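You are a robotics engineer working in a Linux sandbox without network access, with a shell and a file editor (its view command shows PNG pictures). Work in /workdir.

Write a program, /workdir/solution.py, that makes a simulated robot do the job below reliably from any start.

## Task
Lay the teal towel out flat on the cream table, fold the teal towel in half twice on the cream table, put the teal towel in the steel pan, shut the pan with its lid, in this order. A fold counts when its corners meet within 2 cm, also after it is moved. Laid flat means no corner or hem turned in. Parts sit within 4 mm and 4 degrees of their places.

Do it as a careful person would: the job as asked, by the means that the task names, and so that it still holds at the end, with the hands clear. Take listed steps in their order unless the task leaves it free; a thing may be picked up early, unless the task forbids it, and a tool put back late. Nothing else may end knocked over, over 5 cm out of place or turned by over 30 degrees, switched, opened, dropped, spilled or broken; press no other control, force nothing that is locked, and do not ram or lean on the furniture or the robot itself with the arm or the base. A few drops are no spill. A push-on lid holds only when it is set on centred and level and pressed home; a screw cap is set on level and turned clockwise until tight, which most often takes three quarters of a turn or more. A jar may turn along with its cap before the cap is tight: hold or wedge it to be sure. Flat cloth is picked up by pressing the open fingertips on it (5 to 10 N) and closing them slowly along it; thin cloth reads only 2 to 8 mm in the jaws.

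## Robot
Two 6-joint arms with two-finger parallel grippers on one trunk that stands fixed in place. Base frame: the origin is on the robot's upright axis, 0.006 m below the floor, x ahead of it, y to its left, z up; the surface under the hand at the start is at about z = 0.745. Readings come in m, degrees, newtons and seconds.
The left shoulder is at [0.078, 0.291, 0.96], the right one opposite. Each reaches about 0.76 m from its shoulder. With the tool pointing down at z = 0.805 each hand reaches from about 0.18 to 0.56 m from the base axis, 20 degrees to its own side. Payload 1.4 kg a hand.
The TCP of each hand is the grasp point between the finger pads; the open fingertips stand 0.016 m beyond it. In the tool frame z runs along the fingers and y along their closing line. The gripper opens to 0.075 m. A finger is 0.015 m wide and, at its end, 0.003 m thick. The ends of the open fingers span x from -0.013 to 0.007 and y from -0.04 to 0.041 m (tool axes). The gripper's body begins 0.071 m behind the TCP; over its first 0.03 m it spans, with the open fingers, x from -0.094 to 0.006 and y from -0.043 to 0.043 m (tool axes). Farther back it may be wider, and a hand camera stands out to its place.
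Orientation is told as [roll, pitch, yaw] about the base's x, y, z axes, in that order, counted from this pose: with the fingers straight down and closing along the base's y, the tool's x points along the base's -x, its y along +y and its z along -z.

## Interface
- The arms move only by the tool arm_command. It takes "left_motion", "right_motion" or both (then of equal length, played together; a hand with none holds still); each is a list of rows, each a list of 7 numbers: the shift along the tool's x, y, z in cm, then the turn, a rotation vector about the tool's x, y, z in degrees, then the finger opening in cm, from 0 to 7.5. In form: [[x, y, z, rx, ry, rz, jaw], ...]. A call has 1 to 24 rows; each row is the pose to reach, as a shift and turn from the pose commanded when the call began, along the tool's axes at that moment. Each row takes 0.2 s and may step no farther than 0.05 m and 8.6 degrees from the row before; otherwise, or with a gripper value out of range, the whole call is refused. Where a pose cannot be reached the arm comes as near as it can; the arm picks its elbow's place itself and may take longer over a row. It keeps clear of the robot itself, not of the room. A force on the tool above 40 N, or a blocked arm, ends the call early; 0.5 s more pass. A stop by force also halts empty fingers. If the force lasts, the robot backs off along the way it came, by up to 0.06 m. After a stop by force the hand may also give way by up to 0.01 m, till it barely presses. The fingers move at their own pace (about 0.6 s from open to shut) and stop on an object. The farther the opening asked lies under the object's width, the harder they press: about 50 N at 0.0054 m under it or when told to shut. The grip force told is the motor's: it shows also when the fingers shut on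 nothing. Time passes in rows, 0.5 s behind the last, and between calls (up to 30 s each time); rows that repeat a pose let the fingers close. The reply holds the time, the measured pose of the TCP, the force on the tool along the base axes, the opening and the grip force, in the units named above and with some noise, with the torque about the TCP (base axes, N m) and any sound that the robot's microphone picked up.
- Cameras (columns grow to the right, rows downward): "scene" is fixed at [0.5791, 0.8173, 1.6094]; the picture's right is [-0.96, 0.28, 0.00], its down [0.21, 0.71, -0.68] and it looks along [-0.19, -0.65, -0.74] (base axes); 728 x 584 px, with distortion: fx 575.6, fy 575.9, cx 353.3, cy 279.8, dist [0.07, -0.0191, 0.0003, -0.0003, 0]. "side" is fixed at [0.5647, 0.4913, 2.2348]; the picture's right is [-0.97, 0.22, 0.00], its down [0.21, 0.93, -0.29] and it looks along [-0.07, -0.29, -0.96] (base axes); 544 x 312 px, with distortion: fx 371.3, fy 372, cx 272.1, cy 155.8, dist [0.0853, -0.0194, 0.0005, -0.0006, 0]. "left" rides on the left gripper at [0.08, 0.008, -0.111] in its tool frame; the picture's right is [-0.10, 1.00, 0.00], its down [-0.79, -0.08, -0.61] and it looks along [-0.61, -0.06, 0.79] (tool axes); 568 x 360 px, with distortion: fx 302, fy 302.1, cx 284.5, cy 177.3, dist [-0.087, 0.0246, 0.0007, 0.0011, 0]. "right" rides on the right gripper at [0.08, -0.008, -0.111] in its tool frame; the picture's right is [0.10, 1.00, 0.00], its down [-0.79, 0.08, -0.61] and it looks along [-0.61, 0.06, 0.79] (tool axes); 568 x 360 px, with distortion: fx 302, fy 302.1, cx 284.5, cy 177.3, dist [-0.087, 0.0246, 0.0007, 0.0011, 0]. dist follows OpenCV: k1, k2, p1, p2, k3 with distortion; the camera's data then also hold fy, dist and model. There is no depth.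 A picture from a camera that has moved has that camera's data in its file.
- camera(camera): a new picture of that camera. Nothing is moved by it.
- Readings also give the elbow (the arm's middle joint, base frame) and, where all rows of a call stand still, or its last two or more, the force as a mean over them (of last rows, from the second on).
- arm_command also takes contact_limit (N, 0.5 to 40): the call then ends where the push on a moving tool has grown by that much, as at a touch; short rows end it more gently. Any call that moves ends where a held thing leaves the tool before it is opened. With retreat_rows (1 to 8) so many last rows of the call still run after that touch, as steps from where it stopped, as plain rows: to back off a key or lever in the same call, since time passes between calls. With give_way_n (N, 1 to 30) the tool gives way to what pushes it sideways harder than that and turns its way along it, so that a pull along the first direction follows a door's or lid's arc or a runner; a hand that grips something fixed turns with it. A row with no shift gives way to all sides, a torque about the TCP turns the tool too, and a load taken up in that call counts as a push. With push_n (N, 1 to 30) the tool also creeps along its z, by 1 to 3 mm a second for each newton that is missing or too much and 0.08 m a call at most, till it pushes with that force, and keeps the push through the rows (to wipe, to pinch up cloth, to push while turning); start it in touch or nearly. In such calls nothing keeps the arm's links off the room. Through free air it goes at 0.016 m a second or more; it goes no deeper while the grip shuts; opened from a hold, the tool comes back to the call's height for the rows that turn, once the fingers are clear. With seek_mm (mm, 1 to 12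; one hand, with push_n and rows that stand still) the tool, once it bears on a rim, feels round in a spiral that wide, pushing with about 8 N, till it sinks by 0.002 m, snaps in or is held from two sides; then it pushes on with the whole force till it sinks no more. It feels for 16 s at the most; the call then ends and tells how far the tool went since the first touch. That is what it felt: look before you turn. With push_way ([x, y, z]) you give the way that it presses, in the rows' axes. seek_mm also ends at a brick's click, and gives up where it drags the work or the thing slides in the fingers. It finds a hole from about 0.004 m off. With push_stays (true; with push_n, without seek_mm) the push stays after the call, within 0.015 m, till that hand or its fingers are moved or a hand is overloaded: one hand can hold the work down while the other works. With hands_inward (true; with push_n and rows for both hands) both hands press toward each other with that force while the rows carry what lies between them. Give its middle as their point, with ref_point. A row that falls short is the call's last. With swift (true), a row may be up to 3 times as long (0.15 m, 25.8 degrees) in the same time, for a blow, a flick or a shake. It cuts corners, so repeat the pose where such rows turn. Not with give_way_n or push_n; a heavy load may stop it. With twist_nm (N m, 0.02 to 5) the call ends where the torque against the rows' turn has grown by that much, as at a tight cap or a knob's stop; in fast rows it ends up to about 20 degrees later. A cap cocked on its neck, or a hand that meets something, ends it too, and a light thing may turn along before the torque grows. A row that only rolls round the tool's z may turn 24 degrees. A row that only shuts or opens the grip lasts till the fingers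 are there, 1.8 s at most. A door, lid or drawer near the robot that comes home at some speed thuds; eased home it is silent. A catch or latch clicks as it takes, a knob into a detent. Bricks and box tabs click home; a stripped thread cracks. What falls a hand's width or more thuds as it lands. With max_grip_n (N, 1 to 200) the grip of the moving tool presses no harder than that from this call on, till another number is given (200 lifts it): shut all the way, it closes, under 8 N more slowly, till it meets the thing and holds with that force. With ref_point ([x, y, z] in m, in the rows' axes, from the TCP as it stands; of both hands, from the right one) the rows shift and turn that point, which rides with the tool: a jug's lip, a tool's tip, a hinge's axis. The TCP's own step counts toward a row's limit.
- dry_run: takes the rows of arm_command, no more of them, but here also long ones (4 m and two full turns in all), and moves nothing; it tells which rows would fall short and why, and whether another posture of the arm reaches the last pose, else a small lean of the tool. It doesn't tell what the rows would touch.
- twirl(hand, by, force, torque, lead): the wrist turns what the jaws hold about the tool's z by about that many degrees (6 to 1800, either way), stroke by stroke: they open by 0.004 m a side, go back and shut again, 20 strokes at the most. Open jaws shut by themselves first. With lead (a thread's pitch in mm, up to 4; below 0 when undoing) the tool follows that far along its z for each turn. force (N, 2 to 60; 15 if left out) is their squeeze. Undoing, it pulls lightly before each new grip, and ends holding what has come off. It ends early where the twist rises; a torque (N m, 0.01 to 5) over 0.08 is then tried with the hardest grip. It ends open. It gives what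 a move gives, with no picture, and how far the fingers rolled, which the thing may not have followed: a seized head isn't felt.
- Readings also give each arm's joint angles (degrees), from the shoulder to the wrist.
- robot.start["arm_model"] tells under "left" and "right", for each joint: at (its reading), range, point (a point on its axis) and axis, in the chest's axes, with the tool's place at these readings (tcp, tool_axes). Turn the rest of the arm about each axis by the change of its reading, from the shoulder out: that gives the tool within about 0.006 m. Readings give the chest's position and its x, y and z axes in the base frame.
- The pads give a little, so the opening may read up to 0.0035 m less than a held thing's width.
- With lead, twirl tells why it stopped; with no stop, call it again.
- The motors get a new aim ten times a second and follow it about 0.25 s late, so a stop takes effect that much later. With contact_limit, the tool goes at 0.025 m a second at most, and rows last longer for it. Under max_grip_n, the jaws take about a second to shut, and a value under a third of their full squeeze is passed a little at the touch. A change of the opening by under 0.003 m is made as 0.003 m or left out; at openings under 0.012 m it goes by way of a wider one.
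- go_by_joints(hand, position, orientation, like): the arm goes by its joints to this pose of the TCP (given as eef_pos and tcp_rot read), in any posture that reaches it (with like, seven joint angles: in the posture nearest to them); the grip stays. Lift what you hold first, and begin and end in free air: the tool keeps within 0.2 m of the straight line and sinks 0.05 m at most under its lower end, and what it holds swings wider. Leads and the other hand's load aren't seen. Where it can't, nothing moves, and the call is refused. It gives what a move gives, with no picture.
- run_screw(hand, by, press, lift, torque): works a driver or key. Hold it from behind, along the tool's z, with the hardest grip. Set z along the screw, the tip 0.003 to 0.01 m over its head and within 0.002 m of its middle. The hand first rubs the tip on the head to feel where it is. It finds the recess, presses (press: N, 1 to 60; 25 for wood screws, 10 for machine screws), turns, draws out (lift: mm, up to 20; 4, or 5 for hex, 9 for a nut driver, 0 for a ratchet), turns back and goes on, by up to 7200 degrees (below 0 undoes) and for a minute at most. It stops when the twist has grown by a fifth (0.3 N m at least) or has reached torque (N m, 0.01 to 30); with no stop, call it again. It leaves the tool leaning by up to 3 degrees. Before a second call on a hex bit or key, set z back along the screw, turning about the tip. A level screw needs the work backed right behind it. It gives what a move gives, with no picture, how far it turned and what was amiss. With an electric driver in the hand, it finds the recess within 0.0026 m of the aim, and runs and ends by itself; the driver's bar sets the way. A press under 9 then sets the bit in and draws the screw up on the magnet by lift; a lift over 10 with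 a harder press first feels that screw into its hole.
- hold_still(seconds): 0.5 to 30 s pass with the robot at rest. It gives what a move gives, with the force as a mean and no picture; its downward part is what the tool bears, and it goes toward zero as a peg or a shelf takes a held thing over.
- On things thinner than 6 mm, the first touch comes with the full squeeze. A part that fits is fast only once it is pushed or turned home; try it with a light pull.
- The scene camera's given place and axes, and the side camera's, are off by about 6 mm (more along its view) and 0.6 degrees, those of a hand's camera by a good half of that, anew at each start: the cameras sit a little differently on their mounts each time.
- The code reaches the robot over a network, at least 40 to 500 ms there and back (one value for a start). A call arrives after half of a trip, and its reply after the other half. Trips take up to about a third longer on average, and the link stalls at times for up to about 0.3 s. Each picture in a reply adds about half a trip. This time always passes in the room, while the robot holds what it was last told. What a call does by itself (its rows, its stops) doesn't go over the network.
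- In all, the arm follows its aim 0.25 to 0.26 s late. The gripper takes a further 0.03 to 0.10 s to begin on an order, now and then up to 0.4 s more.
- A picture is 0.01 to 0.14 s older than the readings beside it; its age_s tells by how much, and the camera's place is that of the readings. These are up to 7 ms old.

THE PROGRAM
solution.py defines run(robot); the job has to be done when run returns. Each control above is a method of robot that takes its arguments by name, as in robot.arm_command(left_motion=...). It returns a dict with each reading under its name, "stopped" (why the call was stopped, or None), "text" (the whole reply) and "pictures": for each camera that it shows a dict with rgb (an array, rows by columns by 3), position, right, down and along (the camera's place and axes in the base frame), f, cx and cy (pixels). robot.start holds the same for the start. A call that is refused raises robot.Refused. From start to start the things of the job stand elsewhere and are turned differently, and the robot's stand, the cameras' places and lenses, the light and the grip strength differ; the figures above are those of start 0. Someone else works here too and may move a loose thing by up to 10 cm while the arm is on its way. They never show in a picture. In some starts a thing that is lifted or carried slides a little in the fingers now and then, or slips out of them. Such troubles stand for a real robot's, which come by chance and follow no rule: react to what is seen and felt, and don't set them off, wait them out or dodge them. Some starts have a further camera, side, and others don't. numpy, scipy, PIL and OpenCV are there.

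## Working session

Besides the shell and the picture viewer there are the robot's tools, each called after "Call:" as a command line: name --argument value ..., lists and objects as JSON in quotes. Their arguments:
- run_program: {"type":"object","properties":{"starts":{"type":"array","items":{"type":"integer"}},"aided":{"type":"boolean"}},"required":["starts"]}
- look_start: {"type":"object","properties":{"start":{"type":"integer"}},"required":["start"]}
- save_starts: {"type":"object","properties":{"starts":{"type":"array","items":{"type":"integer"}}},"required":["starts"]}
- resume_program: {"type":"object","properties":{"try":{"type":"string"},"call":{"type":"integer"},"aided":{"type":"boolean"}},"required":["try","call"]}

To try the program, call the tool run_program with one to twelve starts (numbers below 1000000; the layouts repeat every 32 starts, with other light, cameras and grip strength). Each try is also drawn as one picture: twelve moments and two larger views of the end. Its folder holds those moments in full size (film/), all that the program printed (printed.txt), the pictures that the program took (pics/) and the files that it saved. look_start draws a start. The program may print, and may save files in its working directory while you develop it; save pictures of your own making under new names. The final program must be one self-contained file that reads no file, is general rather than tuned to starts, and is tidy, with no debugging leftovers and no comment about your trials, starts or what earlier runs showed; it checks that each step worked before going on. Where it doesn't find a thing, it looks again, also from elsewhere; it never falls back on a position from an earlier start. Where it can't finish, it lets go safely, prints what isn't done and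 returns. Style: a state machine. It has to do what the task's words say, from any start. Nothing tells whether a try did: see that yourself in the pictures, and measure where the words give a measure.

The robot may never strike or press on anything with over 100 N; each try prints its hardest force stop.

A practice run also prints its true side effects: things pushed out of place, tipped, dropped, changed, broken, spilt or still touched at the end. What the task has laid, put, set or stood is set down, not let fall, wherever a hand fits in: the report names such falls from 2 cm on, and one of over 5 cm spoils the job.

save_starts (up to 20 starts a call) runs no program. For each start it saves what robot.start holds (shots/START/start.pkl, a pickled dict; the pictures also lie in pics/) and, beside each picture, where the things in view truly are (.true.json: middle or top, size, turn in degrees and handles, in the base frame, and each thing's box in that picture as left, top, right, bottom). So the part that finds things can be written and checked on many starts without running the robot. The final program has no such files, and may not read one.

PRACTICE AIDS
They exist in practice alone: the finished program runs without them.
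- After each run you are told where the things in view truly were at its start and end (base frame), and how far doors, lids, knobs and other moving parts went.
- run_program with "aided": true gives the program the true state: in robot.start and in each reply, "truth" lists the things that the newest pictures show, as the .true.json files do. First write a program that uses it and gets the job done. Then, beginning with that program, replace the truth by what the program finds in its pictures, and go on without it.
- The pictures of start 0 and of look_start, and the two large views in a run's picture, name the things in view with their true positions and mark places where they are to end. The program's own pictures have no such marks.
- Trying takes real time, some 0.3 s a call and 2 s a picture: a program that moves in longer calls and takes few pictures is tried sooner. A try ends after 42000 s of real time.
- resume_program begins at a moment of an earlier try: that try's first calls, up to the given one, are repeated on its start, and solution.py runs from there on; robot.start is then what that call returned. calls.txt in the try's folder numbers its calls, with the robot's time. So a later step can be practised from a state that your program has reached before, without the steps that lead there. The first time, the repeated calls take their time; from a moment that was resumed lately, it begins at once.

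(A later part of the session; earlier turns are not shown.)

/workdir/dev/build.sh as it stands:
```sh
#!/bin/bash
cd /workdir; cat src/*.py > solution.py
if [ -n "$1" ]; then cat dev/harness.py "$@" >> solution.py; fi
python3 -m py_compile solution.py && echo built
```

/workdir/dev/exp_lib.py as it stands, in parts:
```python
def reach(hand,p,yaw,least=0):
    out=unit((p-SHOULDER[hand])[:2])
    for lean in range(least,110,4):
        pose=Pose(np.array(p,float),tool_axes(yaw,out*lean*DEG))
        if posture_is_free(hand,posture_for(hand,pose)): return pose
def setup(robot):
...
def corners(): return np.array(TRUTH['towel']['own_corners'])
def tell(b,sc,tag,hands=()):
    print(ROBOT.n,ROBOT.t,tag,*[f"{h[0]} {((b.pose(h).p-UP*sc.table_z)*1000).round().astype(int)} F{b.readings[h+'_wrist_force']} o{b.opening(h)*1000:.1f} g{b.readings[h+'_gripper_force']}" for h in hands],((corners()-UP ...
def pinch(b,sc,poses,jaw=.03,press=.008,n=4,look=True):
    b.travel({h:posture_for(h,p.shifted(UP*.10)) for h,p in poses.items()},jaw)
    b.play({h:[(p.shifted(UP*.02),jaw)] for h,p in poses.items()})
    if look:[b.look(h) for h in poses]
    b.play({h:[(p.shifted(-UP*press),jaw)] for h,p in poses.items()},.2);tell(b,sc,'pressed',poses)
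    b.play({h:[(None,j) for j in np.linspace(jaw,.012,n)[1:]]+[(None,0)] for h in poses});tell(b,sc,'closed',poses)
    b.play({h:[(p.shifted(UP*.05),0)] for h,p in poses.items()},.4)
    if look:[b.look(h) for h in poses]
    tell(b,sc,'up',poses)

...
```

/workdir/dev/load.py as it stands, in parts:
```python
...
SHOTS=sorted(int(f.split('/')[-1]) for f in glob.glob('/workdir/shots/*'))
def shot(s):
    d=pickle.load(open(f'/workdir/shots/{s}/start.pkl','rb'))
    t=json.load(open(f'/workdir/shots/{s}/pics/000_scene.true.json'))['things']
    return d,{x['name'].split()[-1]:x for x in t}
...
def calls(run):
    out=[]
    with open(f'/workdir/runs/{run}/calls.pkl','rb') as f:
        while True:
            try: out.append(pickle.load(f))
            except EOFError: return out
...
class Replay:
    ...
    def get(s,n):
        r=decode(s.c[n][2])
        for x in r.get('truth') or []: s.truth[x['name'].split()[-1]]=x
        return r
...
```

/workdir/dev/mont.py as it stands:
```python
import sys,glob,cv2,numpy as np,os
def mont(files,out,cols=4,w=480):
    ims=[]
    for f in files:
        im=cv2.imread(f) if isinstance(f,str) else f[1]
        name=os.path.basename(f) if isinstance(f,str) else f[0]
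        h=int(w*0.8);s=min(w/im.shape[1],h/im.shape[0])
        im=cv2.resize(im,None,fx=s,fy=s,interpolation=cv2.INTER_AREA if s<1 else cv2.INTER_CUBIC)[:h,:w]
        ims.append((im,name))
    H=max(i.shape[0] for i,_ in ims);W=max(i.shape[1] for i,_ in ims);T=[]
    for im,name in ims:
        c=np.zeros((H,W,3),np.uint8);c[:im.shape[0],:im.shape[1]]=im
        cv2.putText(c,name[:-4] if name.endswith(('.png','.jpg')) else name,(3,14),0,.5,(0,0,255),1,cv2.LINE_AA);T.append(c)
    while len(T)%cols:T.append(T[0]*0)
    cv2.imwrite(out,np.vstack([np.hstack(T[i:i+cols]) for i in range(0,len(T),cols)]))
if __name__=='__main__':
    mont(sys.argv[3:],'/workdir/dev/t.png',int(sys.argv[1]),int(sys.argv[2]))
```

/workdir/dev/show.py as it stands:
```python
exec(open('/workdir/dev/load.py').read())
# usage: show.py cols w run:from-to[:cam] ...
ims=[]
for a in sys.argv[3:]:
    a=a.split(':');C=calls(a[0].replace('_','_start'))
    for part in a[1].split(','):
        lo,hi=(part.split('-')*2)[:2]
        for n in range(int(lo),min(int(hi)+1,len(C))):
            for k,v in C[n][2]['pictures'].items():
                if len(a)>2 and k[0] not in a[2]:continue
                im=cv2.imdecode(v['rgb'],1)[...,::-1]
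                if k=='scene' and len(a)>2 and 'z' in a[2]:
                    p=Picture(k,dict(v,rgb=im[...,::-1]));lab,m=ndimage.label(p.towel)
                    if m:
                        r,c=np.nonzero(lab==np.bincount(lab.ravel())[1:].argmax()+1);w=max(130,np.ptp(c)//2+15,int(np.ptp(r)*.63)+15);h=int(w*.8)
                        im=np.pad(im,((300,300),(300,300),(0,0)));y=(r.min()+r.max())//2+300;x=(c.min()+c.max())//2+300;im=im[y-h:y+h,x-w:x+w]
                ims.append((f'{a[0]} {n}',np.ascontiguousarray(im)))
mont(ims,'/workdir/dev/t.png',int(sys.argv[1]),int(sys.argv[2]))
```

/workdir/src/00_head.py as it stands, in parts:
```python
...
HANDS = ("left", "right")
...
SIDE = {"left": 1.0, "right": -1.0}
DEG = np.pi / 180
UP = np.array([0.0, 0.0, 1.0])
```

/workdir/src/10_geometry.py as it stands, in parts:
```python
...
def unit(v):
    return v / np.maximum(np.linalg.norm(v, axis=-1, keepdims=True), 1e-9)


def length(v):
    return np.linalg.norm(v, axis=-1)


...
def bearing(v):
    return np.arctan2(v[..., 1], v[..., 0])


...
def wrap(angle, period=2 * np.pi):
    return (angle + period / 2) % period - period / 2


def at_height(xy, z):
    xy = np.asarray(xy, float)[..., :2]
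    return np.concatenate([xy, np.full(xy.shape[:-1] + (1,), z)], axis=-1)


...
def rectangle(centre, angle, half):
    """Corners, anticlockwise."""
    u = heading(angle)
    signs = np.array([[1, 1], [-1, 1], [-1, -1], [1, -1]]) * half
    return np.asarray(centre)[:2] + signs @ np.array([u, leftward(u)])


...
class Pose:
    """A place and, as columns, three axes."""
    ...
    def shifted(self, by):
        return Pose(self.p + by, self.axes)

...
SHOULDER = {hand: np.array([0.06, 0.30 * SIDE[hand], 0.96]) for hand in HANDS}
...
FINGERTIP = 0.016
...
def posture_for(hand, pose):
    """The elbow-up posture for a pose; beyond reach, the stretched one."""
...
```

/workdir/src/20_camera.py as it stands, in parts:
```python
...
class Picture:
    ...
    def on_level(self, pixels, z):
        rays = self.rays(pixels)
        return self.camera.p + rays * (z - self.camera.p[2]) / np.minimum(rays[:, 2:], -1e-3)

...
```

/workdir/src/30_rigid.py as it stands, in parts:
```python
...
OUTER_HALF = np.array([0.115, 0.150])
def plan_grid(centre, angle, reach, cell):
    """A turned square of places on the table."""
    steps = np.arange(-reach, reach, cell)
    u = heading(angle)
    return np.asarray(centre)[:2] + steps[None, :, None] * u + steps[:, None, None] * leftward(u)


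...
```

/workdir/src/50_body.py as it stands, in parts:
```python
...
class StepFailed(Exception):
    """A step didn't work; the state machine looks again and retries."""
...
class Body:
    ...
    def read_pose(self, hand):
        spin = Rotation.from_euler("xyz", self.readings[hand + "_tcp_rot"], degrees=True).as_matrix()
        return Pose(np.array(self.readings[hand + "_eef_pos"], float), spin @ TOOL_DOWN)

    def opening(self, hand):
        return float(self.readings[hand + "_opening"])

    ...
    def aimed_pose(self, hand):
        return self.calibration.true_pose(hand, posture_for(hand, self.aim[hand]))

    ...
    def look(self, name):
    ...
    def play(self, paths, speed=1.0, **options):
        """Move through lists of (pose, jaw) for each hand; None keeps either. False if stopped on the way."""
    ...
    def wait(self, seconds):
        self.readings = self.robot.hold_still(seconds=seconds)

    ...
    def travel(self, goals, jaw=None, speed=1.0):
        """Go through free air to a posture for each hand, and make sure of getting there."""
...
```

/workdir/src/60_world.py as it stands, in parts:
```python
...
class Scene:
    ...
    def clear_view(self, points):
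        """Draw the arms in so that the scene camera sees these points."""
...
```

View /workdir/start0/pics/000_scene.png

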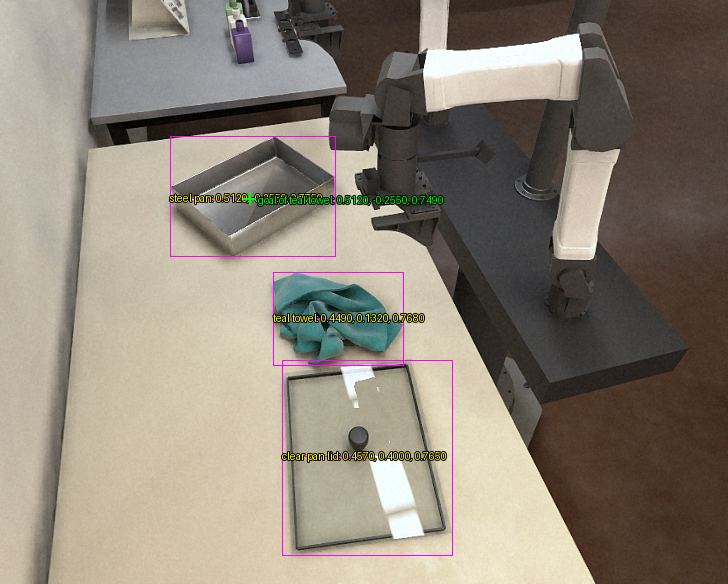

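View /workdir/start0/pics/000_left.png

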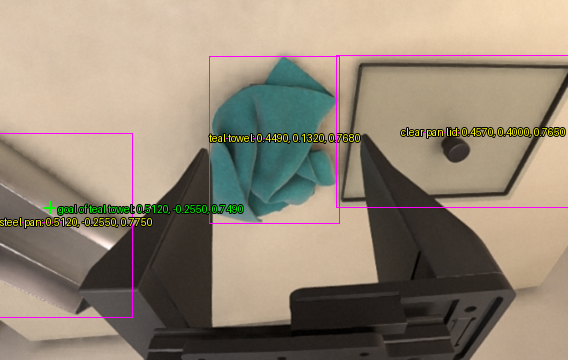

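```bash
cd /workdir && cat runs/007_start26/log.txt | cut -c1-220; python3 dev/show.py 5 380 007_26:36-200
```

```text
calls 33 z err -0.6 lid [2.3 3.2] -0.1 pan [-0.8 -0. ] -0.3 sl0.7 sp1.6 ll1.6 ll2.2 lp5.6 lp6.0 lp5.5 ll1.2 ll1.8 rp1.7 rl1.5 rl2.4 rl4.2 rp6.7 rp1.2 rp1.2
39 73.2 pressed l [271  -5  26] F[-1.6, 1.4, 8.2] o30.3 g0.0 [[438, 53, 5], [427, -109, 4], [454, -46, 52], [241, 6, 4]] 0.26
40 79.4 closed l [273  -6  28] F[-1.4, 1.0, 8.8] o6.4 g20.3 [[439, 53, 6], [427, -109, 4], [452, -46, 52], [238, 5, 4]] 0.26
42 80.8 up l [270  -1  62] F[-1.4, 1.5, -1.8] o2.5 g59.1 [[438, 53, 7], [427, -109, 4], [446, -48, 58], [231, 4, 4]] 0.27
47 88.5 hang l [401 -72 602] F[1.0, -0.6, 1.4] o2.3 g59.0 [[385, -144, 272], [378, -179, 233], [365, -13, 385], [407, -31, 458]] 0.14
L 0.3673613434047007
49 93.4 dragged l [404 280 149] F[1.1, -1.0, 1.6] o2.3 g59.0 [[422, -11, 4], [440, -73, 12], [280, 172, 5], [329, 263, 6]] 0.39
55 100.5 pressed r [441 -46  21] F[3.1, 1.3, 3.9] o29.6 g0.1 [[422, -11, 4], [440, -73, 3], [280, 172, 5], [329, 263, 5]] 0.39
56 107.2 closed r [441 -45  21] F[-1.4, -0.7, 5.1] o4.4 g15.8 [[422, -12, 3], [440, -59, 3], [279, 171, 5], [329, 263, 5]] 0.38
58 108.6 up r [439 -46  63] F[-0.5, 0.2, -0.7] o4.3 g15.3 [[422, -12, 4], [436, -53, 31], [277, 164, 5], [329, 263, 5]] 0.38
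67 125.2 hang l [394 -67 600] F[-1.2, 1.8, -2.2] o75.0 g0.0 [[324, -222, 4], [271, -343, 259], [153, -330, 30], [414, -5, 4]] 0.35
L 0.5963613434047007
69 130.7 dragged l [396 494 234] F[-0.9, -0.9, 0.2] o0.0 g45.3 [[324, -222, 4], [271, -343, 259], [153, -332, 30], [414, -5, 4]] 0.35
Traceback (most recent call last):
  File "solution.py", line 866, in go
    ROBOT = Logged(robot); fn(ROBOT)
                           ~~^^^^^^^
  File "solution.py", line 928, in run
    pinch(b,sc,{o:grip_at(o,c[:2]-out*.028,z,bearing(out)+np.pi/2*(it%2))})
    ~~~~~^^^^^^^^^^^^^^^^^^^^^^^^^^^^^^^^^^^^^^^^^^^^^^^^^^^^^^^^^^^^^^^^^^
  File "solution.py", line 895, in pinch
    b.travel({h:posture_for(h,p.shifted(UP*.10)) for h,p in poses.items()},jaw)
                              ^^^^^^^^^
AttributeError: 'NoneType' object has no attribute 'shifted'
real 199 cpu 8
```

View /workdir/dev/t.png

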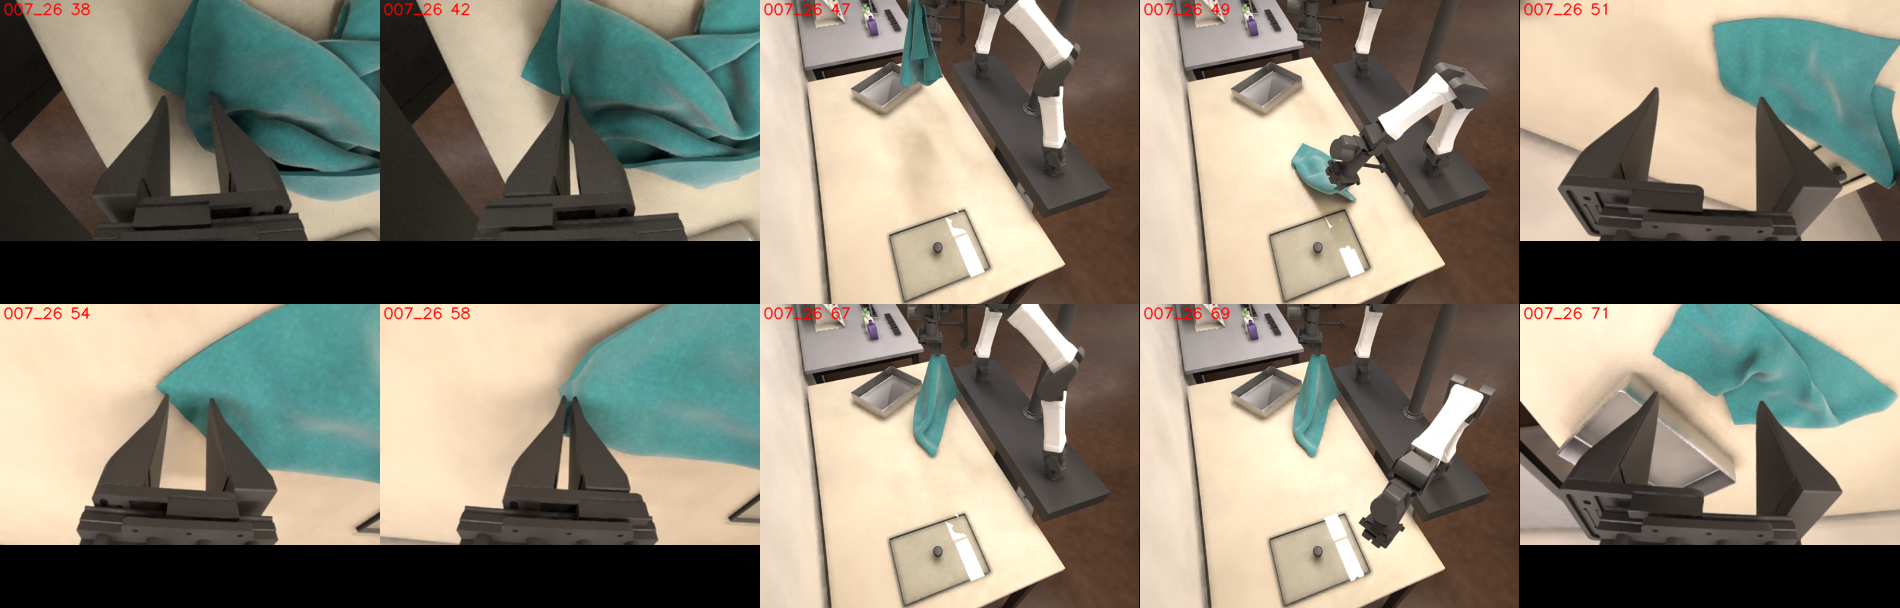

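```bash
cd /workdir && cat > dev/t4.py <<'E'
exec(open('/workdir/dev/load.py').read())
for run in ['006_start26','006_start6','007_start26']:
    C=calls(run)
    for n,(name,kw,r) in enumerate(C):
        if 'push_n' in kw or r.get('stopped'):
            print(run,n,{k:(v if 'motion' not in k else np.round(v,2).tolist()[-2:]) for k,v in kw.items()},r['stopped'],'|',[l for l in r['text'].split('\n') if not l.startswith(('left','right','chest','t:','truth'))][:3])
            h='left' if 'left_motion' in kw else 'right'
            k=n-1
            while 'left_eef_pos' not in C[k][2]:k-=1
            print('   ',C[k][2][h+'_eef_pos'],r[h+'_eef_pos'],r[h+'_wrist_force'],r[h+'_opening'],r['t']-C[k][2]['t'])
print([k for k in C[40][2]])
for s in SHOTS[:32]:
    d,t=shot(s);R=lambda x:rectangle(x['centre'],x['yaw']*DEG,OUTER_HALF)
    print(s,round(R(t['lid'])[:,1].min()-R(t['pan'])[:,1].max(),2),end='; ')
E
python3 dev/t4.py | cut -c1-600
```

```text
['stopped', 'text', 't', 'left_eef_pos', 'left_tcp_rot', 'left_wrist_force', 'left_mean force', 'left_torque', 'left_opening', 'left_gripper_force', 'left_joint angles', 'left_elbow', 'right_eef_pos', 'right_tcp_rot', 'right_wrist_force', 'right_mean force', 'right_torque', 'right_opening', 'right_gripper_force', 'right_joint angles', 'right_elbow', "left joints allow a turn about the tool's z of", 'chest position', 'chest axes', 'truth', 'pictures']
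0 0.32; 1 0.33; 2 0.44; 3 0.32; 4 0.35; 5 0.36; 6 0.55; 7 0.37; 8 0.33; 9 0.21; 10 0.43; 11 0.29; 12 0.33; 13 0.37; 14 0.33; 15 0.32; 16 0.53; 17 0.35; 18 0.38; 19 0.44; 20 0.31; 21 0.44; 22 0.32; 23 0.54; 24 0.34; 25 0.45; 26 0.59; 27 0.56; 28 0.33; 29 0.37; 30 0.47; 31 0.33; 
```

```bash
cd /workdir && sed -i "s/for run in \[.*\]:/for run in [f.split('\/')[-2] for f in glob.glob('runs\/00[4-7]*\/calls.pkl')]:/" dev/t4.py && sed -i '/^print(\[k for/,$d' dev/t4.py && python3 dev/t4.py | cut -c1-500 | head -30
```

```text
007_start6 33 {'left_motion': [[0.0, 0.0, 0.0, 0.0, 0.0, 0.0, 1.2], [0.0, 0.0, 0.0, 0.0, 0.0, 0.0, 0.0]]} stopped in row 3 (left hand): the held thing left the tool; the commanded pose is now the measured one | ['stopped in row 3 (left hand): the held thing left the tool; the commanded pose is now the measured one']
    [0.3618, 0.1742, 0.7635] [0.3611, 0.1765, 0.7661] [-0.6, 0.1, 0.4] 0.0118 1.8999999999999915
007_start30 39 {'left_motion': [[-0.02, 0.19, -4.35, 0.0, 0.0, 0.0, 0.0], [-0.03, 0.25, -5.79, 0.0, 0.0, 0.0, 0.0]]} stopped in row 4 (left hand): the held thing left the tool; the commanded pose is now the measured one | ['stopped in row 4 (left hand): the held thing left the tool; the commanded pose is now the measured one']
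    [0.305, 0.0402, 0.7691] [0.3019, 0.0452, 0.8089] [0.2, 0.0, -0.4] 0.0 2.0
007_start30 85 {'right_motion': [[-0.12, -0.24, -4.34, -0.0, -0.0, 0.0, 0.0], [-0.15, -0.33, -5.79, -0.0, -0.0, 0.0, 0.0]]} stopped in row 4 (right hand): the held thing left the tool; the commanded pose is now the measured one | ['stopped in row 4 (right hand): the held thing left the tool; the commanded pose is now the measured one']
    [0.4764, -0.0253, 0.7744] [0.4737, -0.0277, 0.8084] [1.3, -0.5, -0.1] 0.0 2.0999999999999943
007_start30 100 {'right_motion': [[0.0, 0.0, 0.0, 0.0, 0.0, 0.0, 1.2], [0.0, 0.0, 0.0, 0.0, 0.0, 0.0, 0.0]]} stopped in row 2 (right hand): the held thing left the tool; the commanded pose is now the measured one | ['stopped in row 2 (right hand): the held thing left the tool; the commanded pose is now the measured one']
    [0.4743, -0.0288, 0.7795] [0.4757, -0.0296, 0.7836] [0.5, -0.1, 0.7] 0.0174 1.799999999999983
```

```bash
cd /workdir && ls runs/003_start1; cat runs/003_start1/calls.txt | cut -c1-200 | head -30; cut -c1-260 runs/003_start1/printed.txt | head -50
```

```text
calls.txt
film
film.png
pics
printed.txt
solution.py
1 0.1 s camera
2 1.8 s arm_command
3 1.9 s dry_run
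4 3.7 s arm_command
5 3.9 s camera
6 6.9 s arm_command
7 7.0 s camera
8 7.2 s camera
9 14.9 s arm_command
10 15.0 s camera
11 16.7 s arm_command
12 16.8 s camera
13 17.0 s camera
14 19.8 s arm_command
15 19.9 s camera
16 20.1 s camera
17 20.3 s camera
18 20.5 s camera
['Refused', 'start']
cam scene 0.8 None
{'name': 'teal towel', 'centre': [0.364, 0.027, 0.758], 'corners': [[0.261, 0.008, 0.749], [0.392, -0.107, 0.749], [0.459, 0.082, 0.742], [0.34, 0.17, 0.74]], 'top_z': 0.802, 'own_corners': [[0.459, 0.082, 0.742], [0.357, -0.034, 0.739], [0.39, 0.007, 0.799], 
dict_keys(['stopped', 'text', 'taken', 'truth', 'pictures'])
taken
 t=1.8 real=1.0 left p=[0.2975 0.3006 0.9525] err=[-2.5  0.6  2.5] rerr=[-0.  -0.2 -0.1] F=[-3.3, 0.2, -0.9] o=0.04 g=0.1 st=None pics=[]
 t=1.8 real=1.0 right p=[ 0.299  -0.2992  0.9495] err=[-1.   0.8 -0.5] rerr=[-0.1  0.2 -0.1] F=[1.6, 0.0, 0.8] o=0.04 g=0.1 st=None pics=[]
dict_keys(['stopped', 'text', 't', 'left_eef_pos', 'left_tcp_rot', 'left_wrist_force', 'left_torque', 'left_opening', 'left_gripper_force', 'left_joint angles', 'left_elbow', 'right_eef_pos', 'right_tcp_rot', 'right_wrist_force', 'right_torque', 'right_opening
t: 1.8
left_eef_pos: [0.2975, 0.3006, 0.9525]
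left_tcp_rot: [0.0, -0.2, -0.1]
left_wrist_force: [-3.3, 0.2, -0.9]
left_torque: [-0.03, -0.04, -0.07]
left_opening: 0.04
left_gripper_force: 0.1
left_joint angles: [-0.1, 2.2, 0.0, 108.6, 69.0, 90.0, -0.2]
left_elbow: [0.09, 0.3, 1.2239]
right_eef_pos: [0.299, -0.2992, 0.9495]
right_tcp_rot: [-0.1, 0.2, -0.1]
right_wrist_force: [1.6, 0.0, 0.8]
right_torque: [0.04, 0.05, -0.07]
right_opening: 0.04
right_gripper_force: 0.1
right_joint angles: [0.2, 3.0, 0.0, 108.5, 68.7, 90.1, 0.4]
right_elbow: [0.0941, -0.3001, 1.2241]
left joints allow a turn about the tool's z of: [120.0, -120.0]
right joints allow a turn about the tool's z of: [120.0, -120.0]
chest position: [-0.0001, 0.0001, 0.9601]
chest axes: [[1.0, -0.0001, 0.0], [0.0001, 1.0, 0.0], [0.0, 0.0, 1.0]]
{'stopped': None, 'text': 'left hand would fall short: row 3 (row 3: joint 4 at its end (1 is at the shoulder); short by 0.163 m and 0.0 degrees; no clear posture reaches the last pose from here)', 'left hand would fall short': 'row 3 (row 3: joint 4 at its en
above t=3.7 real=1.1 left p=[0.2654 0.1213 0.8004] err=[-3.6  0.3  3.4] rerr=[0.1 0.2 0.1] F=[-1.8, 2.2, 0.5] o=0.04 g=0.0 st=None pics=[]
cam left 0.5 None
{'name': 'teal towel', 'centre': [0.364, 0.027, 0.758], 'corners': [[0.261, 0.008, 0.749], [0.392, -0.107, 0.749], [0.459, 0.082, 0.742], [0.34, 0.17, 0.74]], 'top_z': 0.802, 'own_corners': [[0.459, 0.082, 0.742], [0.357, -0.034, 0.739], [0.39, 0.007, 0.799], 
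down t=6.9 real=4.4 left p=[0.2688 0.119  0.7583] err=[-0.2 -2.  21.3] rerr=[0.  0.1 0. ] F=[2.0, -2.3, -0.2] o=0.04 g=0.0 st=stopped in row 12 (left hand): the force on the tool changed by as much as was asked; the commanded pose now lies on the row's line, a
t: 6.9
left_eef_pos: [0.2688, 0.119, 0.7583]
left_tcp_rot: [0.0, 0.1, -30.0]
left_wrist_force: [2.0, -2.3, -0.2]
left_torque: [0.05, 0.0, -0.01]
left_opening: 0.04
left_gripper_force: 0.0
left_joint angles: [39.4, 30.3, 0.0, 122.0, 27.7, 90.0, 9.4]
left_elbow: [0.1779, 0.2029, 1.1881]
right_eef_pos:
cam left 0.9 None
{'name': 'teal towel', 'centre': [0.364, 0.027, 0.757], 'corners': [[0.26, 0.008, 0.749], [0.392, -0.107, 0.749], [0.459, 0.082, 0.742], [0.34, 0.171, 0.74]], 'top_z': 0.802, 'own_corners': [[0.459, 0.082, 0.742], [0.357, -0.034, 0.739], [0.39, 0.007, 0.798], 
cam scene 1.1 None
{'name': 'teal towel', 'centre': [0.364, 0.027, 0.757], 'corners': [[0.26, 0.008, 0.749], [0.392, -0.107, 0.749], [0.459, 0.082, 0.742], [0.34, 0.171, 0.74]], 'top_z': 0.802, 'own_corners': [[0.459, 0.082, 0.742], [0.357, -0.034, 0.739], [0.39, 0.007, 0.798], 
close t=14.9 real=21.6 left p=[0.2703 0.1211 0.7563] err=[ 1.5  2.1 -2. ] rerr=[ 0.3 -0.2 -0.3] F=[0.0, 0.9, 8.6] o=0.0062 g=20.1 st=None pics=[]
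t: 14.9
```

```bash
cd /workdir && grep -E "^(up|lift|close|down|[a-z]+ t=)" runs/003_start1/printed.txt | cut -c1-300; grep -n "push_n" -B8 -A6 runs/003_start1/solution.py | cut -c1-200; sed -n 1,25p runs/003_start1/solution.py | cut -c1-200
```

```text
above t=3.7 real=1.1 left p=[0.2654 0.1213 0.8004] err=[-3.6  0.3  3.4] rerr=[0.1 0.2 0.1] F=[-1.8, 2.2, 0.5] o=0.04 g=0.0 st=None pics=[]
down t=6.9 real=4.4 left p=[0.2688 0.119  0.7583] err=[-0.2 -2.  21.3] rerr=[0.  0.1 0. ] F=[2.0, -2.3, -0.2] o=0.04 g=0.0 st=stopped in row 12 (left hand): the force on the tool changed by as much as was asked; the commanded pose now lies on the row's line, as far along as the tool got pics=[]
close t=14.9 real=21.6 left p=[0.2703 0.1211 0.7563] err=[ 1.5  2.1 -2. ] rerr=[ 0.3 -0.2 -0.3] F=[0.0, 0.9, 8.6] o=0.0062 g=20.1 st=None pics=[]
lift t=16.7 real=5.2 left p=[0.329  0.1005 0.925 ] err=[ -1.    0.5 -12. ] rerr=[-0.1 -0.1  0.2] F=[-4.9, 1.7, -1.3] o=0.006 g=18.5 st=None pics=[]
lift t=19.8 real=7.1 left p=[0.3902 0.0202 1.2247] err=[ -9.8  20.2 -62.3] rerr=[4.8 7.4 2.1] F=[-1.0, 1.3, -2.5] o=0.0046 g=52.0 st=None pics=[]
47-    print(b.last.keys());print(b.last['text'])
48-    print(robot.dry_run(left_motion=[[0,0,0,0,0,0,4],[-20,0,10,0,0,0,4],[-40,0,10,0,0,0,4]]))
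49-    C=np.array(b.tw['own_corners']);zt=.737
50-    c=C[3]+[0.01,-0.01,0]
51-    b.move({'left':([c[0],c[1],zt+.06],rpy([0,0,-30]),.04)},tag='above')
52-    b.look('left')
53-    b.move({'left':([c[0],c[1],zt-.0],None,None)},contact_limit=8,step=.005,tag='down')
54-    b.look('left');b.look()
55:    b.move({'left':(None,None,0)},n=8,push_n=6,tag='close');print(b.last['text']);b.sync('left')
56-    b.look('left')
57-    b.move({'left':([.33,.1,zt+.2],None,None)},tag='lift')
58-    b.look('left');b.look()
59-    b.move({'left':([.4,.0,zt+.55],rpy([0,-60,-40]),None)},tag='lift')
60-    b.look('left');b.look();b.look('right');b.look()
import numpy as np, pickle, time
from scipy.spatial.transform import Rotation as Rot
np.set_printoptions(precision=4,suppress=True,linewidth=200)
DOWN=np.diag([-1.,1,-1])
def rpy(a): return Rot.from_euler('xyz',a,degrees=True).as_matrix()@DOWN
def torpy(R): return Rot.from_matrix(R@DOWN).as_euler('xyz',degrees=True)
class B:
    def __init__(s,robot):
        s.r=robot;s.last=robot.start;s.cmd={};s.jaw={}
        for h in('left','right'): s.sync(h); s.jaw[h]=s.last[h+'_opening'] if s.last[h+'_gripper_force']<5 else 0
    def pose(s,h): return np.array(s.last[h+'_eef_pos']),rpy(s.last[h+'_tcp_rot'])
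    def sync(s,h): s.cmd[h]=s.pose(h)
    def move(s,goals,step=0.04,turn=8,hold=0,tag='',**kw):
        n=1;G={}
        for h,g in goals.items():
            p0,R0=s.cmd[h];p=p0 if g[0] is None else np.array(g[0]);R=R0 if g[1] is None else g[1];j=s.jaw[h] if g[2] is None else g[2]
            rv=Rot.from_matrix(R0.T@R).as_rotvec(degrees=True);G[h]=(p0,R0,p,rv,s.jaw[h],min(j,.075))
            n=max(n,int(np.ceil(np.linalg.norm(p-p0)/step)),int(np.ceil(np.linalg.norm(rv)/turn)),kw.get('n',1))
        kw.pop('n',0)
        fr=[min(1,(i+1)/n) for i in range(n+hold)]
        while fr:
            ch,fr=fr[:24],fr[24:];a={}
            for h,(p0,R0,p,rv,j0,j) in G.items():
                pc,Rc=s.cmd[h];rows=[]
                for f in ch:
```

```bash
cd /workdir && python3 - <<'E'
s=open('dev/exp_lib.py').read()
s=s[:s.index('def pinch')]+'''def pinch(b,sc,poses,jaw=.05,push=7,n=8,look=True,up=.05):
    b.travel({h:posture_for(h,p.shifted(UP*.10)) for h,p in poses.items()},jaw)
    b.play({h:[(p.shifted(UP*.025),jaw)] for h,p in poses.items()})
    b.play({h:[(p.shifted(-UP*.002),jaw)] for h,p in poses.items()},.2)
    b.play({h:[(None,jaw)]*4 for h in poses},push_n=push);tell(b,sc,'pressed',poses)
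    if look:[b.look(h) for h in poses]
    for k in range(3):
        if b.play({h:[(None,j) for j in np.linspace(b.opening(h),0,n+1 if k==0 else 3)[1:]] for h in poses},push_n=push):break
    tell(b,sc,'closed',poses)
    for h in poses:b.aim[h]=Pose(b.read_pose(h).p-UP*.012,b.aim[h].axes)
    b.play({h:[(b.pose(h).shifted(UP*up),0)] for h,p in poses.items()},.4)
    for h in poses:b.aim[h]=Pose(b.read_pose(h).p,b.aim[h].axes)
    if look:[b.look(h) for h in poses]
    tell(b,sc,'up',poses)
    return all(b.opening(h)>.0012 for h in poses)
def grip_at(h,xy,z,close):
    p=at_height(xy,z+FINGERTIP);az=bearing((p-SHOULDER[h])[:2]);yaw=az+wrap(close+np.pi/2-az,np.pi)
    pose=reach(h,p,yaw)
    if pose is not None and abs(pose.axes[2,1])>.12: pose=reach(h,p,az)
    return pose or reach(h,p,-SIDE[h]*np.pi/2)
def radial(h,p,least=0):
    p=np.array(p,float);return reach(h,p,bearing((p-SHOULDER[h])[:2]),least)
'''
open('dev/exp_lib.py','w').write(s)
E
cat > dev/exp_b.py <<'E'

def corner_pinch(b,sc,h,k):
    z=sc.table_z
    for att in range(3):
        c=corners()[k]
        b.travel({h:posture_for(h,radial(h,[c[0],c[1],z+.2]))},.075);p=b.look(h)
        r,cc=np.nonzero(p.towel);P=p.on_level(np.c_[cc,r],z+.004)[:,:2];out=unit(c[:2]-P[length(P-c[:2])<.05].mean(0))
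        if pinch(b,sc,{h:grip_at(h,c[:2]-out*(.03+.008*att),z,bearing(out)+np.pi/2*(att%2==0))},.045):return True
    raise StepFailed('no pinch')
@logged
def run(robot):
    b,sc=setup(robot);z=sc.table_z;mid=(sc.places['lid'].p[1]+sc.places['pan'].p[1])/2
    area=at_height(plan_grid((.42,mid),0,.28,.07).reshape(-1,2),z)
    sc.clear_view(area);b.look('scene')
    h='left';o='right';s=1;corner_pinch(b,sc,h,0)
    top=np.array([.40,mid*.5-s*.05,z+.6])
    b.play({h:[(b.aimed_pose(h).shifted(UP*.12),0)]})
    b.travel({h:posture_for(h,radial(h,top))},speed=.8);b.wait(1);b.look('scene');tell(b,sc,'hang',[h])
    k=corners()[:,2].argmin();L=top[2]-corners()[k,2];print('L',L)
    path=[radial(h,[top[0],top[1]+s*dy,z+zz],l) for dy,zz,l in((0,L+.01,50),(.12,L-.04,50),(.55*L,.65*L,40),(.85*L+.03,.4*L,30))]
    b.play({h:[(q,0) for q in path]},.7);b.look('scene');tell(b,sc,'dragged',[h])
    corner_pinch(b,sc,o,k)
    def both(x,zz,half,lean): return {h:reach(h,np.array([x,mid+SIDE[h]*half,z+zz]),-SIDE[h]*.6,lean) for h in HANDS}
    def go(steps,speed,jaw=0,**kw): b.play({h:[(both(*st)[h],jaw) for st in steps] for h in HANDS},speed,**kw)
    half=(L-.035)/2
    go([(.45,.33,half-.04,30),(.55,.35,half,40)],.7);b.wait(1);b.look('scene');tell(b,sc,'diag',HANDS)
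    go([(.58,.27,half,40),(.5,.2,half,30),(.31,.04,half,0)],.7);b.look('scene');tell(b,sc,'down',HANDS)
    b.play({o:[(None,.05),(None,.05),(b.aimed_pose(o).shifted(UP*.1),.05)]});b.look('scene')
    corner_pinch(b,sc,o,1)
    half=(.45-.05)/2
    go([(.45,.33,half-.04,30),(.6,.36,half,40)],.7);b.wait(1);b.look('scene');tell(b,sc,'edge',HANDS)
    go([(.62,.29,half,40),(.52,.22,half,30),(.30,.03,half,0)],.6);b.look('scene');tell(b,sc,'down',HANDS)
    go([(.3,.03,half,0),(.3,.03,half,0),(.3,.14,half,0)],.7,.05)
    sc.clear_view(area);b.look('scene');tell(b,sc,'laid')
E
dev/build.sh dev/exp_lib.py dev/exp_b.py
```

```text
built
```

Call:
run_program --starts '[26,6,16,27]' --aided true

```text
start 26: the program ran to its end; ended at 131 s after 74 calls; force stops 0; side effects: face towel is still touched; picture: runs/008_start26/film.png
truly, at the start (base frame, m): teal towel middle [0.387, -0.038, 0.754], its own corners [[0.438, 0.053, 0.736], [0.427, -0.109, 0.735], [0.454, -0.046, 0.782], [0.241, 0.007, 0.735]], 26% lying open; cream table top [0.527, -0.069, 0.732], turned -89.0 degrees; steel pan top [0.502, -0.488, 0.736], turned 124.0 degrees; steel pan middle [0.502, -0.488, 0.762], turned 124.0 degrees; clear pan lid middle [0.529, 0.396, 0.752], turned -90.0 degrees
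truly, at the end (base frame, m): teal towel middle [0.325, 0.329, 0.889], its own corners [[0.267, 0.331, 0.902], [0.29, 0.349, 0.739], [0.404, 0.288, 0.75], [0.34, 0.284, 0.833]], 16% lying open; cream table top [0.527, -0.069, 0.732], turned -89.0 degrees; steel pan top [0.502, -0.488, 0.736], turned 124.0 degrees; steel pan middle [0.502, -0.488, 0.762], turned 124.0 degrees; clear pan lid middle [0.529, 0.396, 0.752], turned -90.0 degrees
(_dst->rows == 1 || _dst->cols == 1) && _src->cols + _src->rows - 1 == _dst->rows + _dst->cols - 1 && (CV_MAT_TYPE(_src->type) == CV_32FC2 || CV_MAT_TYPE(_src->type) == CV_64FC2) && (CV_MAT_TYPE(_dst->type) == CV_32FC2 || CV_MAT_TYPE(_dst->type) == CV_64FC2) in function 'cvUndistortPointsInternal'

start 6: the program ran to its end; ended at 87 s after 47 calls; force stops 0; side effects: face towel is still touched; picture: runs/008_start6/film.png
truly, at the start (base frame, m): teal towel middle [0.446, 0.102, 0.765], its own corners [[0.538, 0.165, 0.749], [0.473, 0.026, 0.755], [0.47, 0.082, 0.807], [0.335, 0.195, 0.746]], 26% lying open; cream table top [0.537, 0.115, 0.743], turned -87.0 degrees; steel pan top [0.464, -0.326, 0.747], turned 12.0 degrees; steel pan middle [0.464, -0.326, 0.773], turned 12.0 degrees; clear pan lid middle [0.502, 0.563, 0.763], turned -61.0 degrees
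truly, at the end (base frame, m): teal towel middle [0.434, 0.229, 0.779], its own corners [[0.366, 0.364, 0.755], [0.424, 0.207, 0.745], [0.524, 0.022, 0.747], [0.407, 0.154, 0.762]], 29% lying open; cream table top [0.537, 0.115, 0.743], turned -87.0 degrees; steel pan top [0.464, -0.326, 0.747], turned 12.0 degrees; steel pan middle [0.464, -0.326, 0.773], turned 12.0 degrees; clear pan lid middle [0.502, 0.563, 0.763], turned -61.0 degrees
solution.py:922: RuntimeWarning: Mean of empty slice.
  r,cc=np.nonzero(p.towel);P=p.on_level(np.c_[cc,r],z+.004)[:,:2];out=unit(c[:2]-P[length(P-c[:2])<.05].mean(0))
  ret = um.true_divide(
^^^^^^^^^^^^^^^^^^^^^^^^^^^^^^^^^^^^^^^^^^^^^^^^^^^^^^^^^^^^^^^^^^^^^^^^^^^^^
  File "solution.py", line 895, in pinch
    b.travel({h:posture_for(h,p.shifted(UP*.10)) for h,p in poses.items()},jaw)
                              ^^^^^^^^^
AttributeError: 'NoneType' object has no attribute 'shifted'

start 16: the program ran to its end; ended at 72 s after 37 calls; force stops 0; side effects: none; picture: runs/008_start16/film.png
truly, at the start (base frame, m): teal towel middle [0.424, -0.037, 0.768], its own corners [[0.522, -0.009, 0.749], [0.395, -0.115, 0.747], [0.477, -0.102, 0.764], [0.356, 0.097, 0.748]], 25% lying open; cream table top [0.504, -0.022, 0.745], turned -89.0 degrees; steel pan top [0.384, -0.343, 0.749], turned 87.0 degrees; steel pan middle [0.384, -0.343, 0.775], turned 87.0 degrees; clear pan lid middle [0.496, 0.428, 0.765], turned -89.0 degrees
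truly, at the end (base frame, m): teal towel middle [0.424, -0.037, 0.768], its own corners [[0.522, -0.009, 0.749], [0.395, -0.115, 0.747], [0.477, -0.102, 0.764], [0.356, 0.097, 0.748]], 25% lying open; cream table top [0.504, -0.022, 0.745], turned -89.0 degrees; steel pan top [0.384, -0.343, 0.749], turned 87.0 degrees; steel pan middle [0.384, -0.343, 0.775], turned 87.0 degrees; clear pan lid middle [0.496, 0.428, 0.765], turned -89.0 degrees
(_dst->rows == 1 || _dst->cols == 1) && _src->cols + _src->rows - 1 == _dst->rows + _dst->cols - 1 && (CV_MAT_TYPE(_src->type) == CV_32FC2 || CV_MAT_TYPE(_src->type) == CV_64FC2) && (CV_MAT_TYPE(_dst->type) == CV_32FC2 || CV_MAT_TYPE(_dst->type) == CV_64FC2) in function 'cvUndistortPointsInternal'

start 27: the program ran to its end; ended at 60 s after 35 calls; force stops 0; side effects: none; picture: runs/008_start27/film.png
truly, at the start (base frame, m): teal towel middle [0.54, 0.102, 0.754], its own corners [[0.628, 0.17, 0.739], [0.554, 0.024, 0.736], [0.562, 0.088, 0.799], [0.425, 0.194, 0.736]], 29% lying open; cream table top [0.622, 0.024, 0.733], turned -99.0 degrees; steel pan top [0.422, -0.379, 0.737], turned 180.0 degrees; steel pan middle [0.422, -0.379, 0.763], turned 180.0 degrees; clear pan lid middle [0.605, 0.461, 0.753], turned 82.0 degrees
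truly, at the end (base frame, m): teal towel middle [0.54, 0.102, 0.754], its own corners [[0.628, 0.17, 0.739], [0.554, 0.024, 0.736], [0.562, 0.088, 0.799], [0.425, 0.194, 0.736]], 29% lying open; cream table top [0.622, 0.024, 0.733], turned -99.0 degrees; steel pan top [0.422, -0.379, 0.737], turned 180.0 degrees; steel pan middle [0.422, -0.379, 0.763], turned 180.0 degrees; clear pan lid middle [0.605, 0.461, 0.753], turned 82.0 degrees
(_dst->rows == 1 || _dst->cols == 1) && _src->cols + _src->rows - 1 == _dst->rows + _dst->cols - 1 && (CV_MAT_TYPE(_src->type) == CV_32FC2 || CV_MAT_TYPE(_src->type) == CV_64FC2) && (CV_MAT_TYPE(_dst->type) == CV_32FC2 || CV_MAT_TYPE(_dst->type) == CV_64FC2) in function 'cvUndistortPointsInternal'
```

```bash
cd /workdir && for s in 26 6; do grep -v "^ *\(File\|Trace\|~\|\^\)" runs/008_start$s/log.txt | cut -c1-170 | head -24; done; python3 dev/show.py 5 380 008_26:36-200 008_6:36-200
```

```text
calls 33 z err -0.8 lid [2.4 3.3] -0.1 pan [-0.9 -0.1] -0.3 sl0.7 sp1.6 ll1.6 ll2.2 lp5.2 lp6.0 lp5.5 ll1.2 ll1.8 rp1.6 rl1.4 rl2.1 rl4.4 rp7.1 rp1.2 rp1.3
41 75.0 pressed l [425  25  27] F[-2.5, 0.3, 7.3] o45.4 g0.4 [[436, 59, 4], [427, -109, 4], [453, -48, 54], [241, 6, 4]] 0.27
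43 78.5 closed l [425  28  27] F[-0.2, -0.9, 9.4] o8.3 g51.9 [[449, 45, 4], [427, -109, 4], [448, -49, 57], [243, 8, 4]] 0.27
45 79.8 up l [422  29  59] F[0.3, 1.4, -1.6] o8.2 g50.9 [[449, 51, 28], [427, -109, 4], [444, -58, 63], [248, 16, 4]] 0.27
50 87.9 hang l [399 -72 605] F[-0.6, 0.9, -1.2] o7.3 g46.1 [[411, -93, 524], [458, -81, 392], [356, -196, 356], [375, -136, 487]] 0.15
L 0.2441756953872436
52 92.8 dragged l [398 135 101] F[0.7, -1.4, 0.4] o7.2 g45.3 [[414, 82, 10], [439, 17, 4], [432, -178, 33], [393, -10, 11]] 0.3
58 101.6 pressed r [ 435 -148   20] F[-2.5, -0.5, 6.6] o45.4 g0.4 [[414, 82, 10], [439, 17, 4], [441, -184, 4], [393, -10, 11]] 0.31
60 109.8 closed r [ 439 -148   19] F[-2.6, -0.9, 10.0] o6.2 g10.0 [[414, 81, 10], [439, 17, 4], [445, -184, 13], [393, -10, 11]] 0.27
62 111.3 up r [ 432 -150   57] F[5.0, 1.9, -0.5] o6.1 g9.1 [[414, 82, 10], [439, 17, 4], [439, -187, 50], [393, -10, 11]] 0.27
65 116.4 diag l [538  51 318] F[-0.8, -0.3, 0.0] o7.2 g44.9 r [ 547 -144  354] F[-2.4, -1.0, -2.5] o5.9 g8.1 [[574, 35, 199], [584, -87, 110], [528, -164, 332], [580, -31
67 120.0 down l [339  33  67] F[0.7, 0.8, 1.4] o7.2 g44.6 r [ 350 -148   76] F[1.3, 0.4, 0.6] o5.9 g7.7 [[408, 32, 7], [567, -60, 4], [329, -176, 68], [483, -36, 3]] 0.26
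    ROBOT = Logged(robot); fn(ROBOT)
    corner_pinch(b,sc,o,1)
    r,cc=np.nonzero(p.towel);P=p.on_level(np.c_[cc,r],z+.004)[:,:2];out=unit(c[:2]-P[length(P-c[:2])<.05].mean(0))
    rays = self.rays(pixels)
    straight = cv2.undistortPoints(bent, np.eye(3), self.dist)[:, 0]
cv2.error: OpenCV(4.12.0) /io/opencv/modules/calib3d/src/undistort.dispatch.cpp:347: error: (-215:Assertion failed) CV_IS_MAT(_src) && CV_IS_MAT(_dst) && (_src->rows == 1

real 253 cpu 8
calls 26 z err -0.9 lid [0.1 3.9] 0.3 pan [0.6 1.4] 0.2 sl0.6 sp0.9 ll2.1 ll2.4 lp7.4 lp2.3 lp4.5 ll2.2 ll0.8 rp1.5 rp2.4 rp1.8 rp1.5
34 66.0 pressed l [536 136  25] F[2.0, -1.2, 5.8] o45.2 g0.1 [[539, 165, 4], [473, 26, 13], [471, 83, 62], [336, 195, 4]] 0.27
36 69.1 closed l [536 138  26] F[-3.7, 0.7, 8.5] o4.2 g53.9 [[561, 163, 4], [474, 26, 12], [476, 82, 60], [336, 195, 4]] 0.29
38 70.5 up l [533 138  54] F[-1.0, 1.7, -0.9] o3.0 g53.9 [[566, 154, 7], [474, 26, 12], [477, 79, 62], [336, 196, 4]] 0.29
43 78.4 hang l [398  11 600] F[-0.2, -1.1, 1.9] o2.7 g54.3 [[388, 36, 475], [441, 15, 299], [489, -37, 220], [386, -33, 338]] 0.12
L 0.38011905949158975
45 83.3 dragged l [404 348 152] F[0.0, -1.4, 1.5] o2.7 g54.3 [[367, 361, 12], [424, 207, 3], [524, 22, 5], [407, 154, 20]] 0.29
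    ROBOT = Logged(robot); fn(ROBOT)
    corner_pinch(b,sc,o,k)
    if pinch(b,sc,{h:grip_at(h,c[:2]-out*(.03+.008*att),z,bearing(out)+np.pi/2*(att%2==0))},.045):return True
    b.travel({h:posture_for(h,p.shifted(UP*.10)) for h,p in poses.items()},jaw)
AttributeError: 'NoneType' object has no attribute 'shifted'
real 97 cpu 6
```

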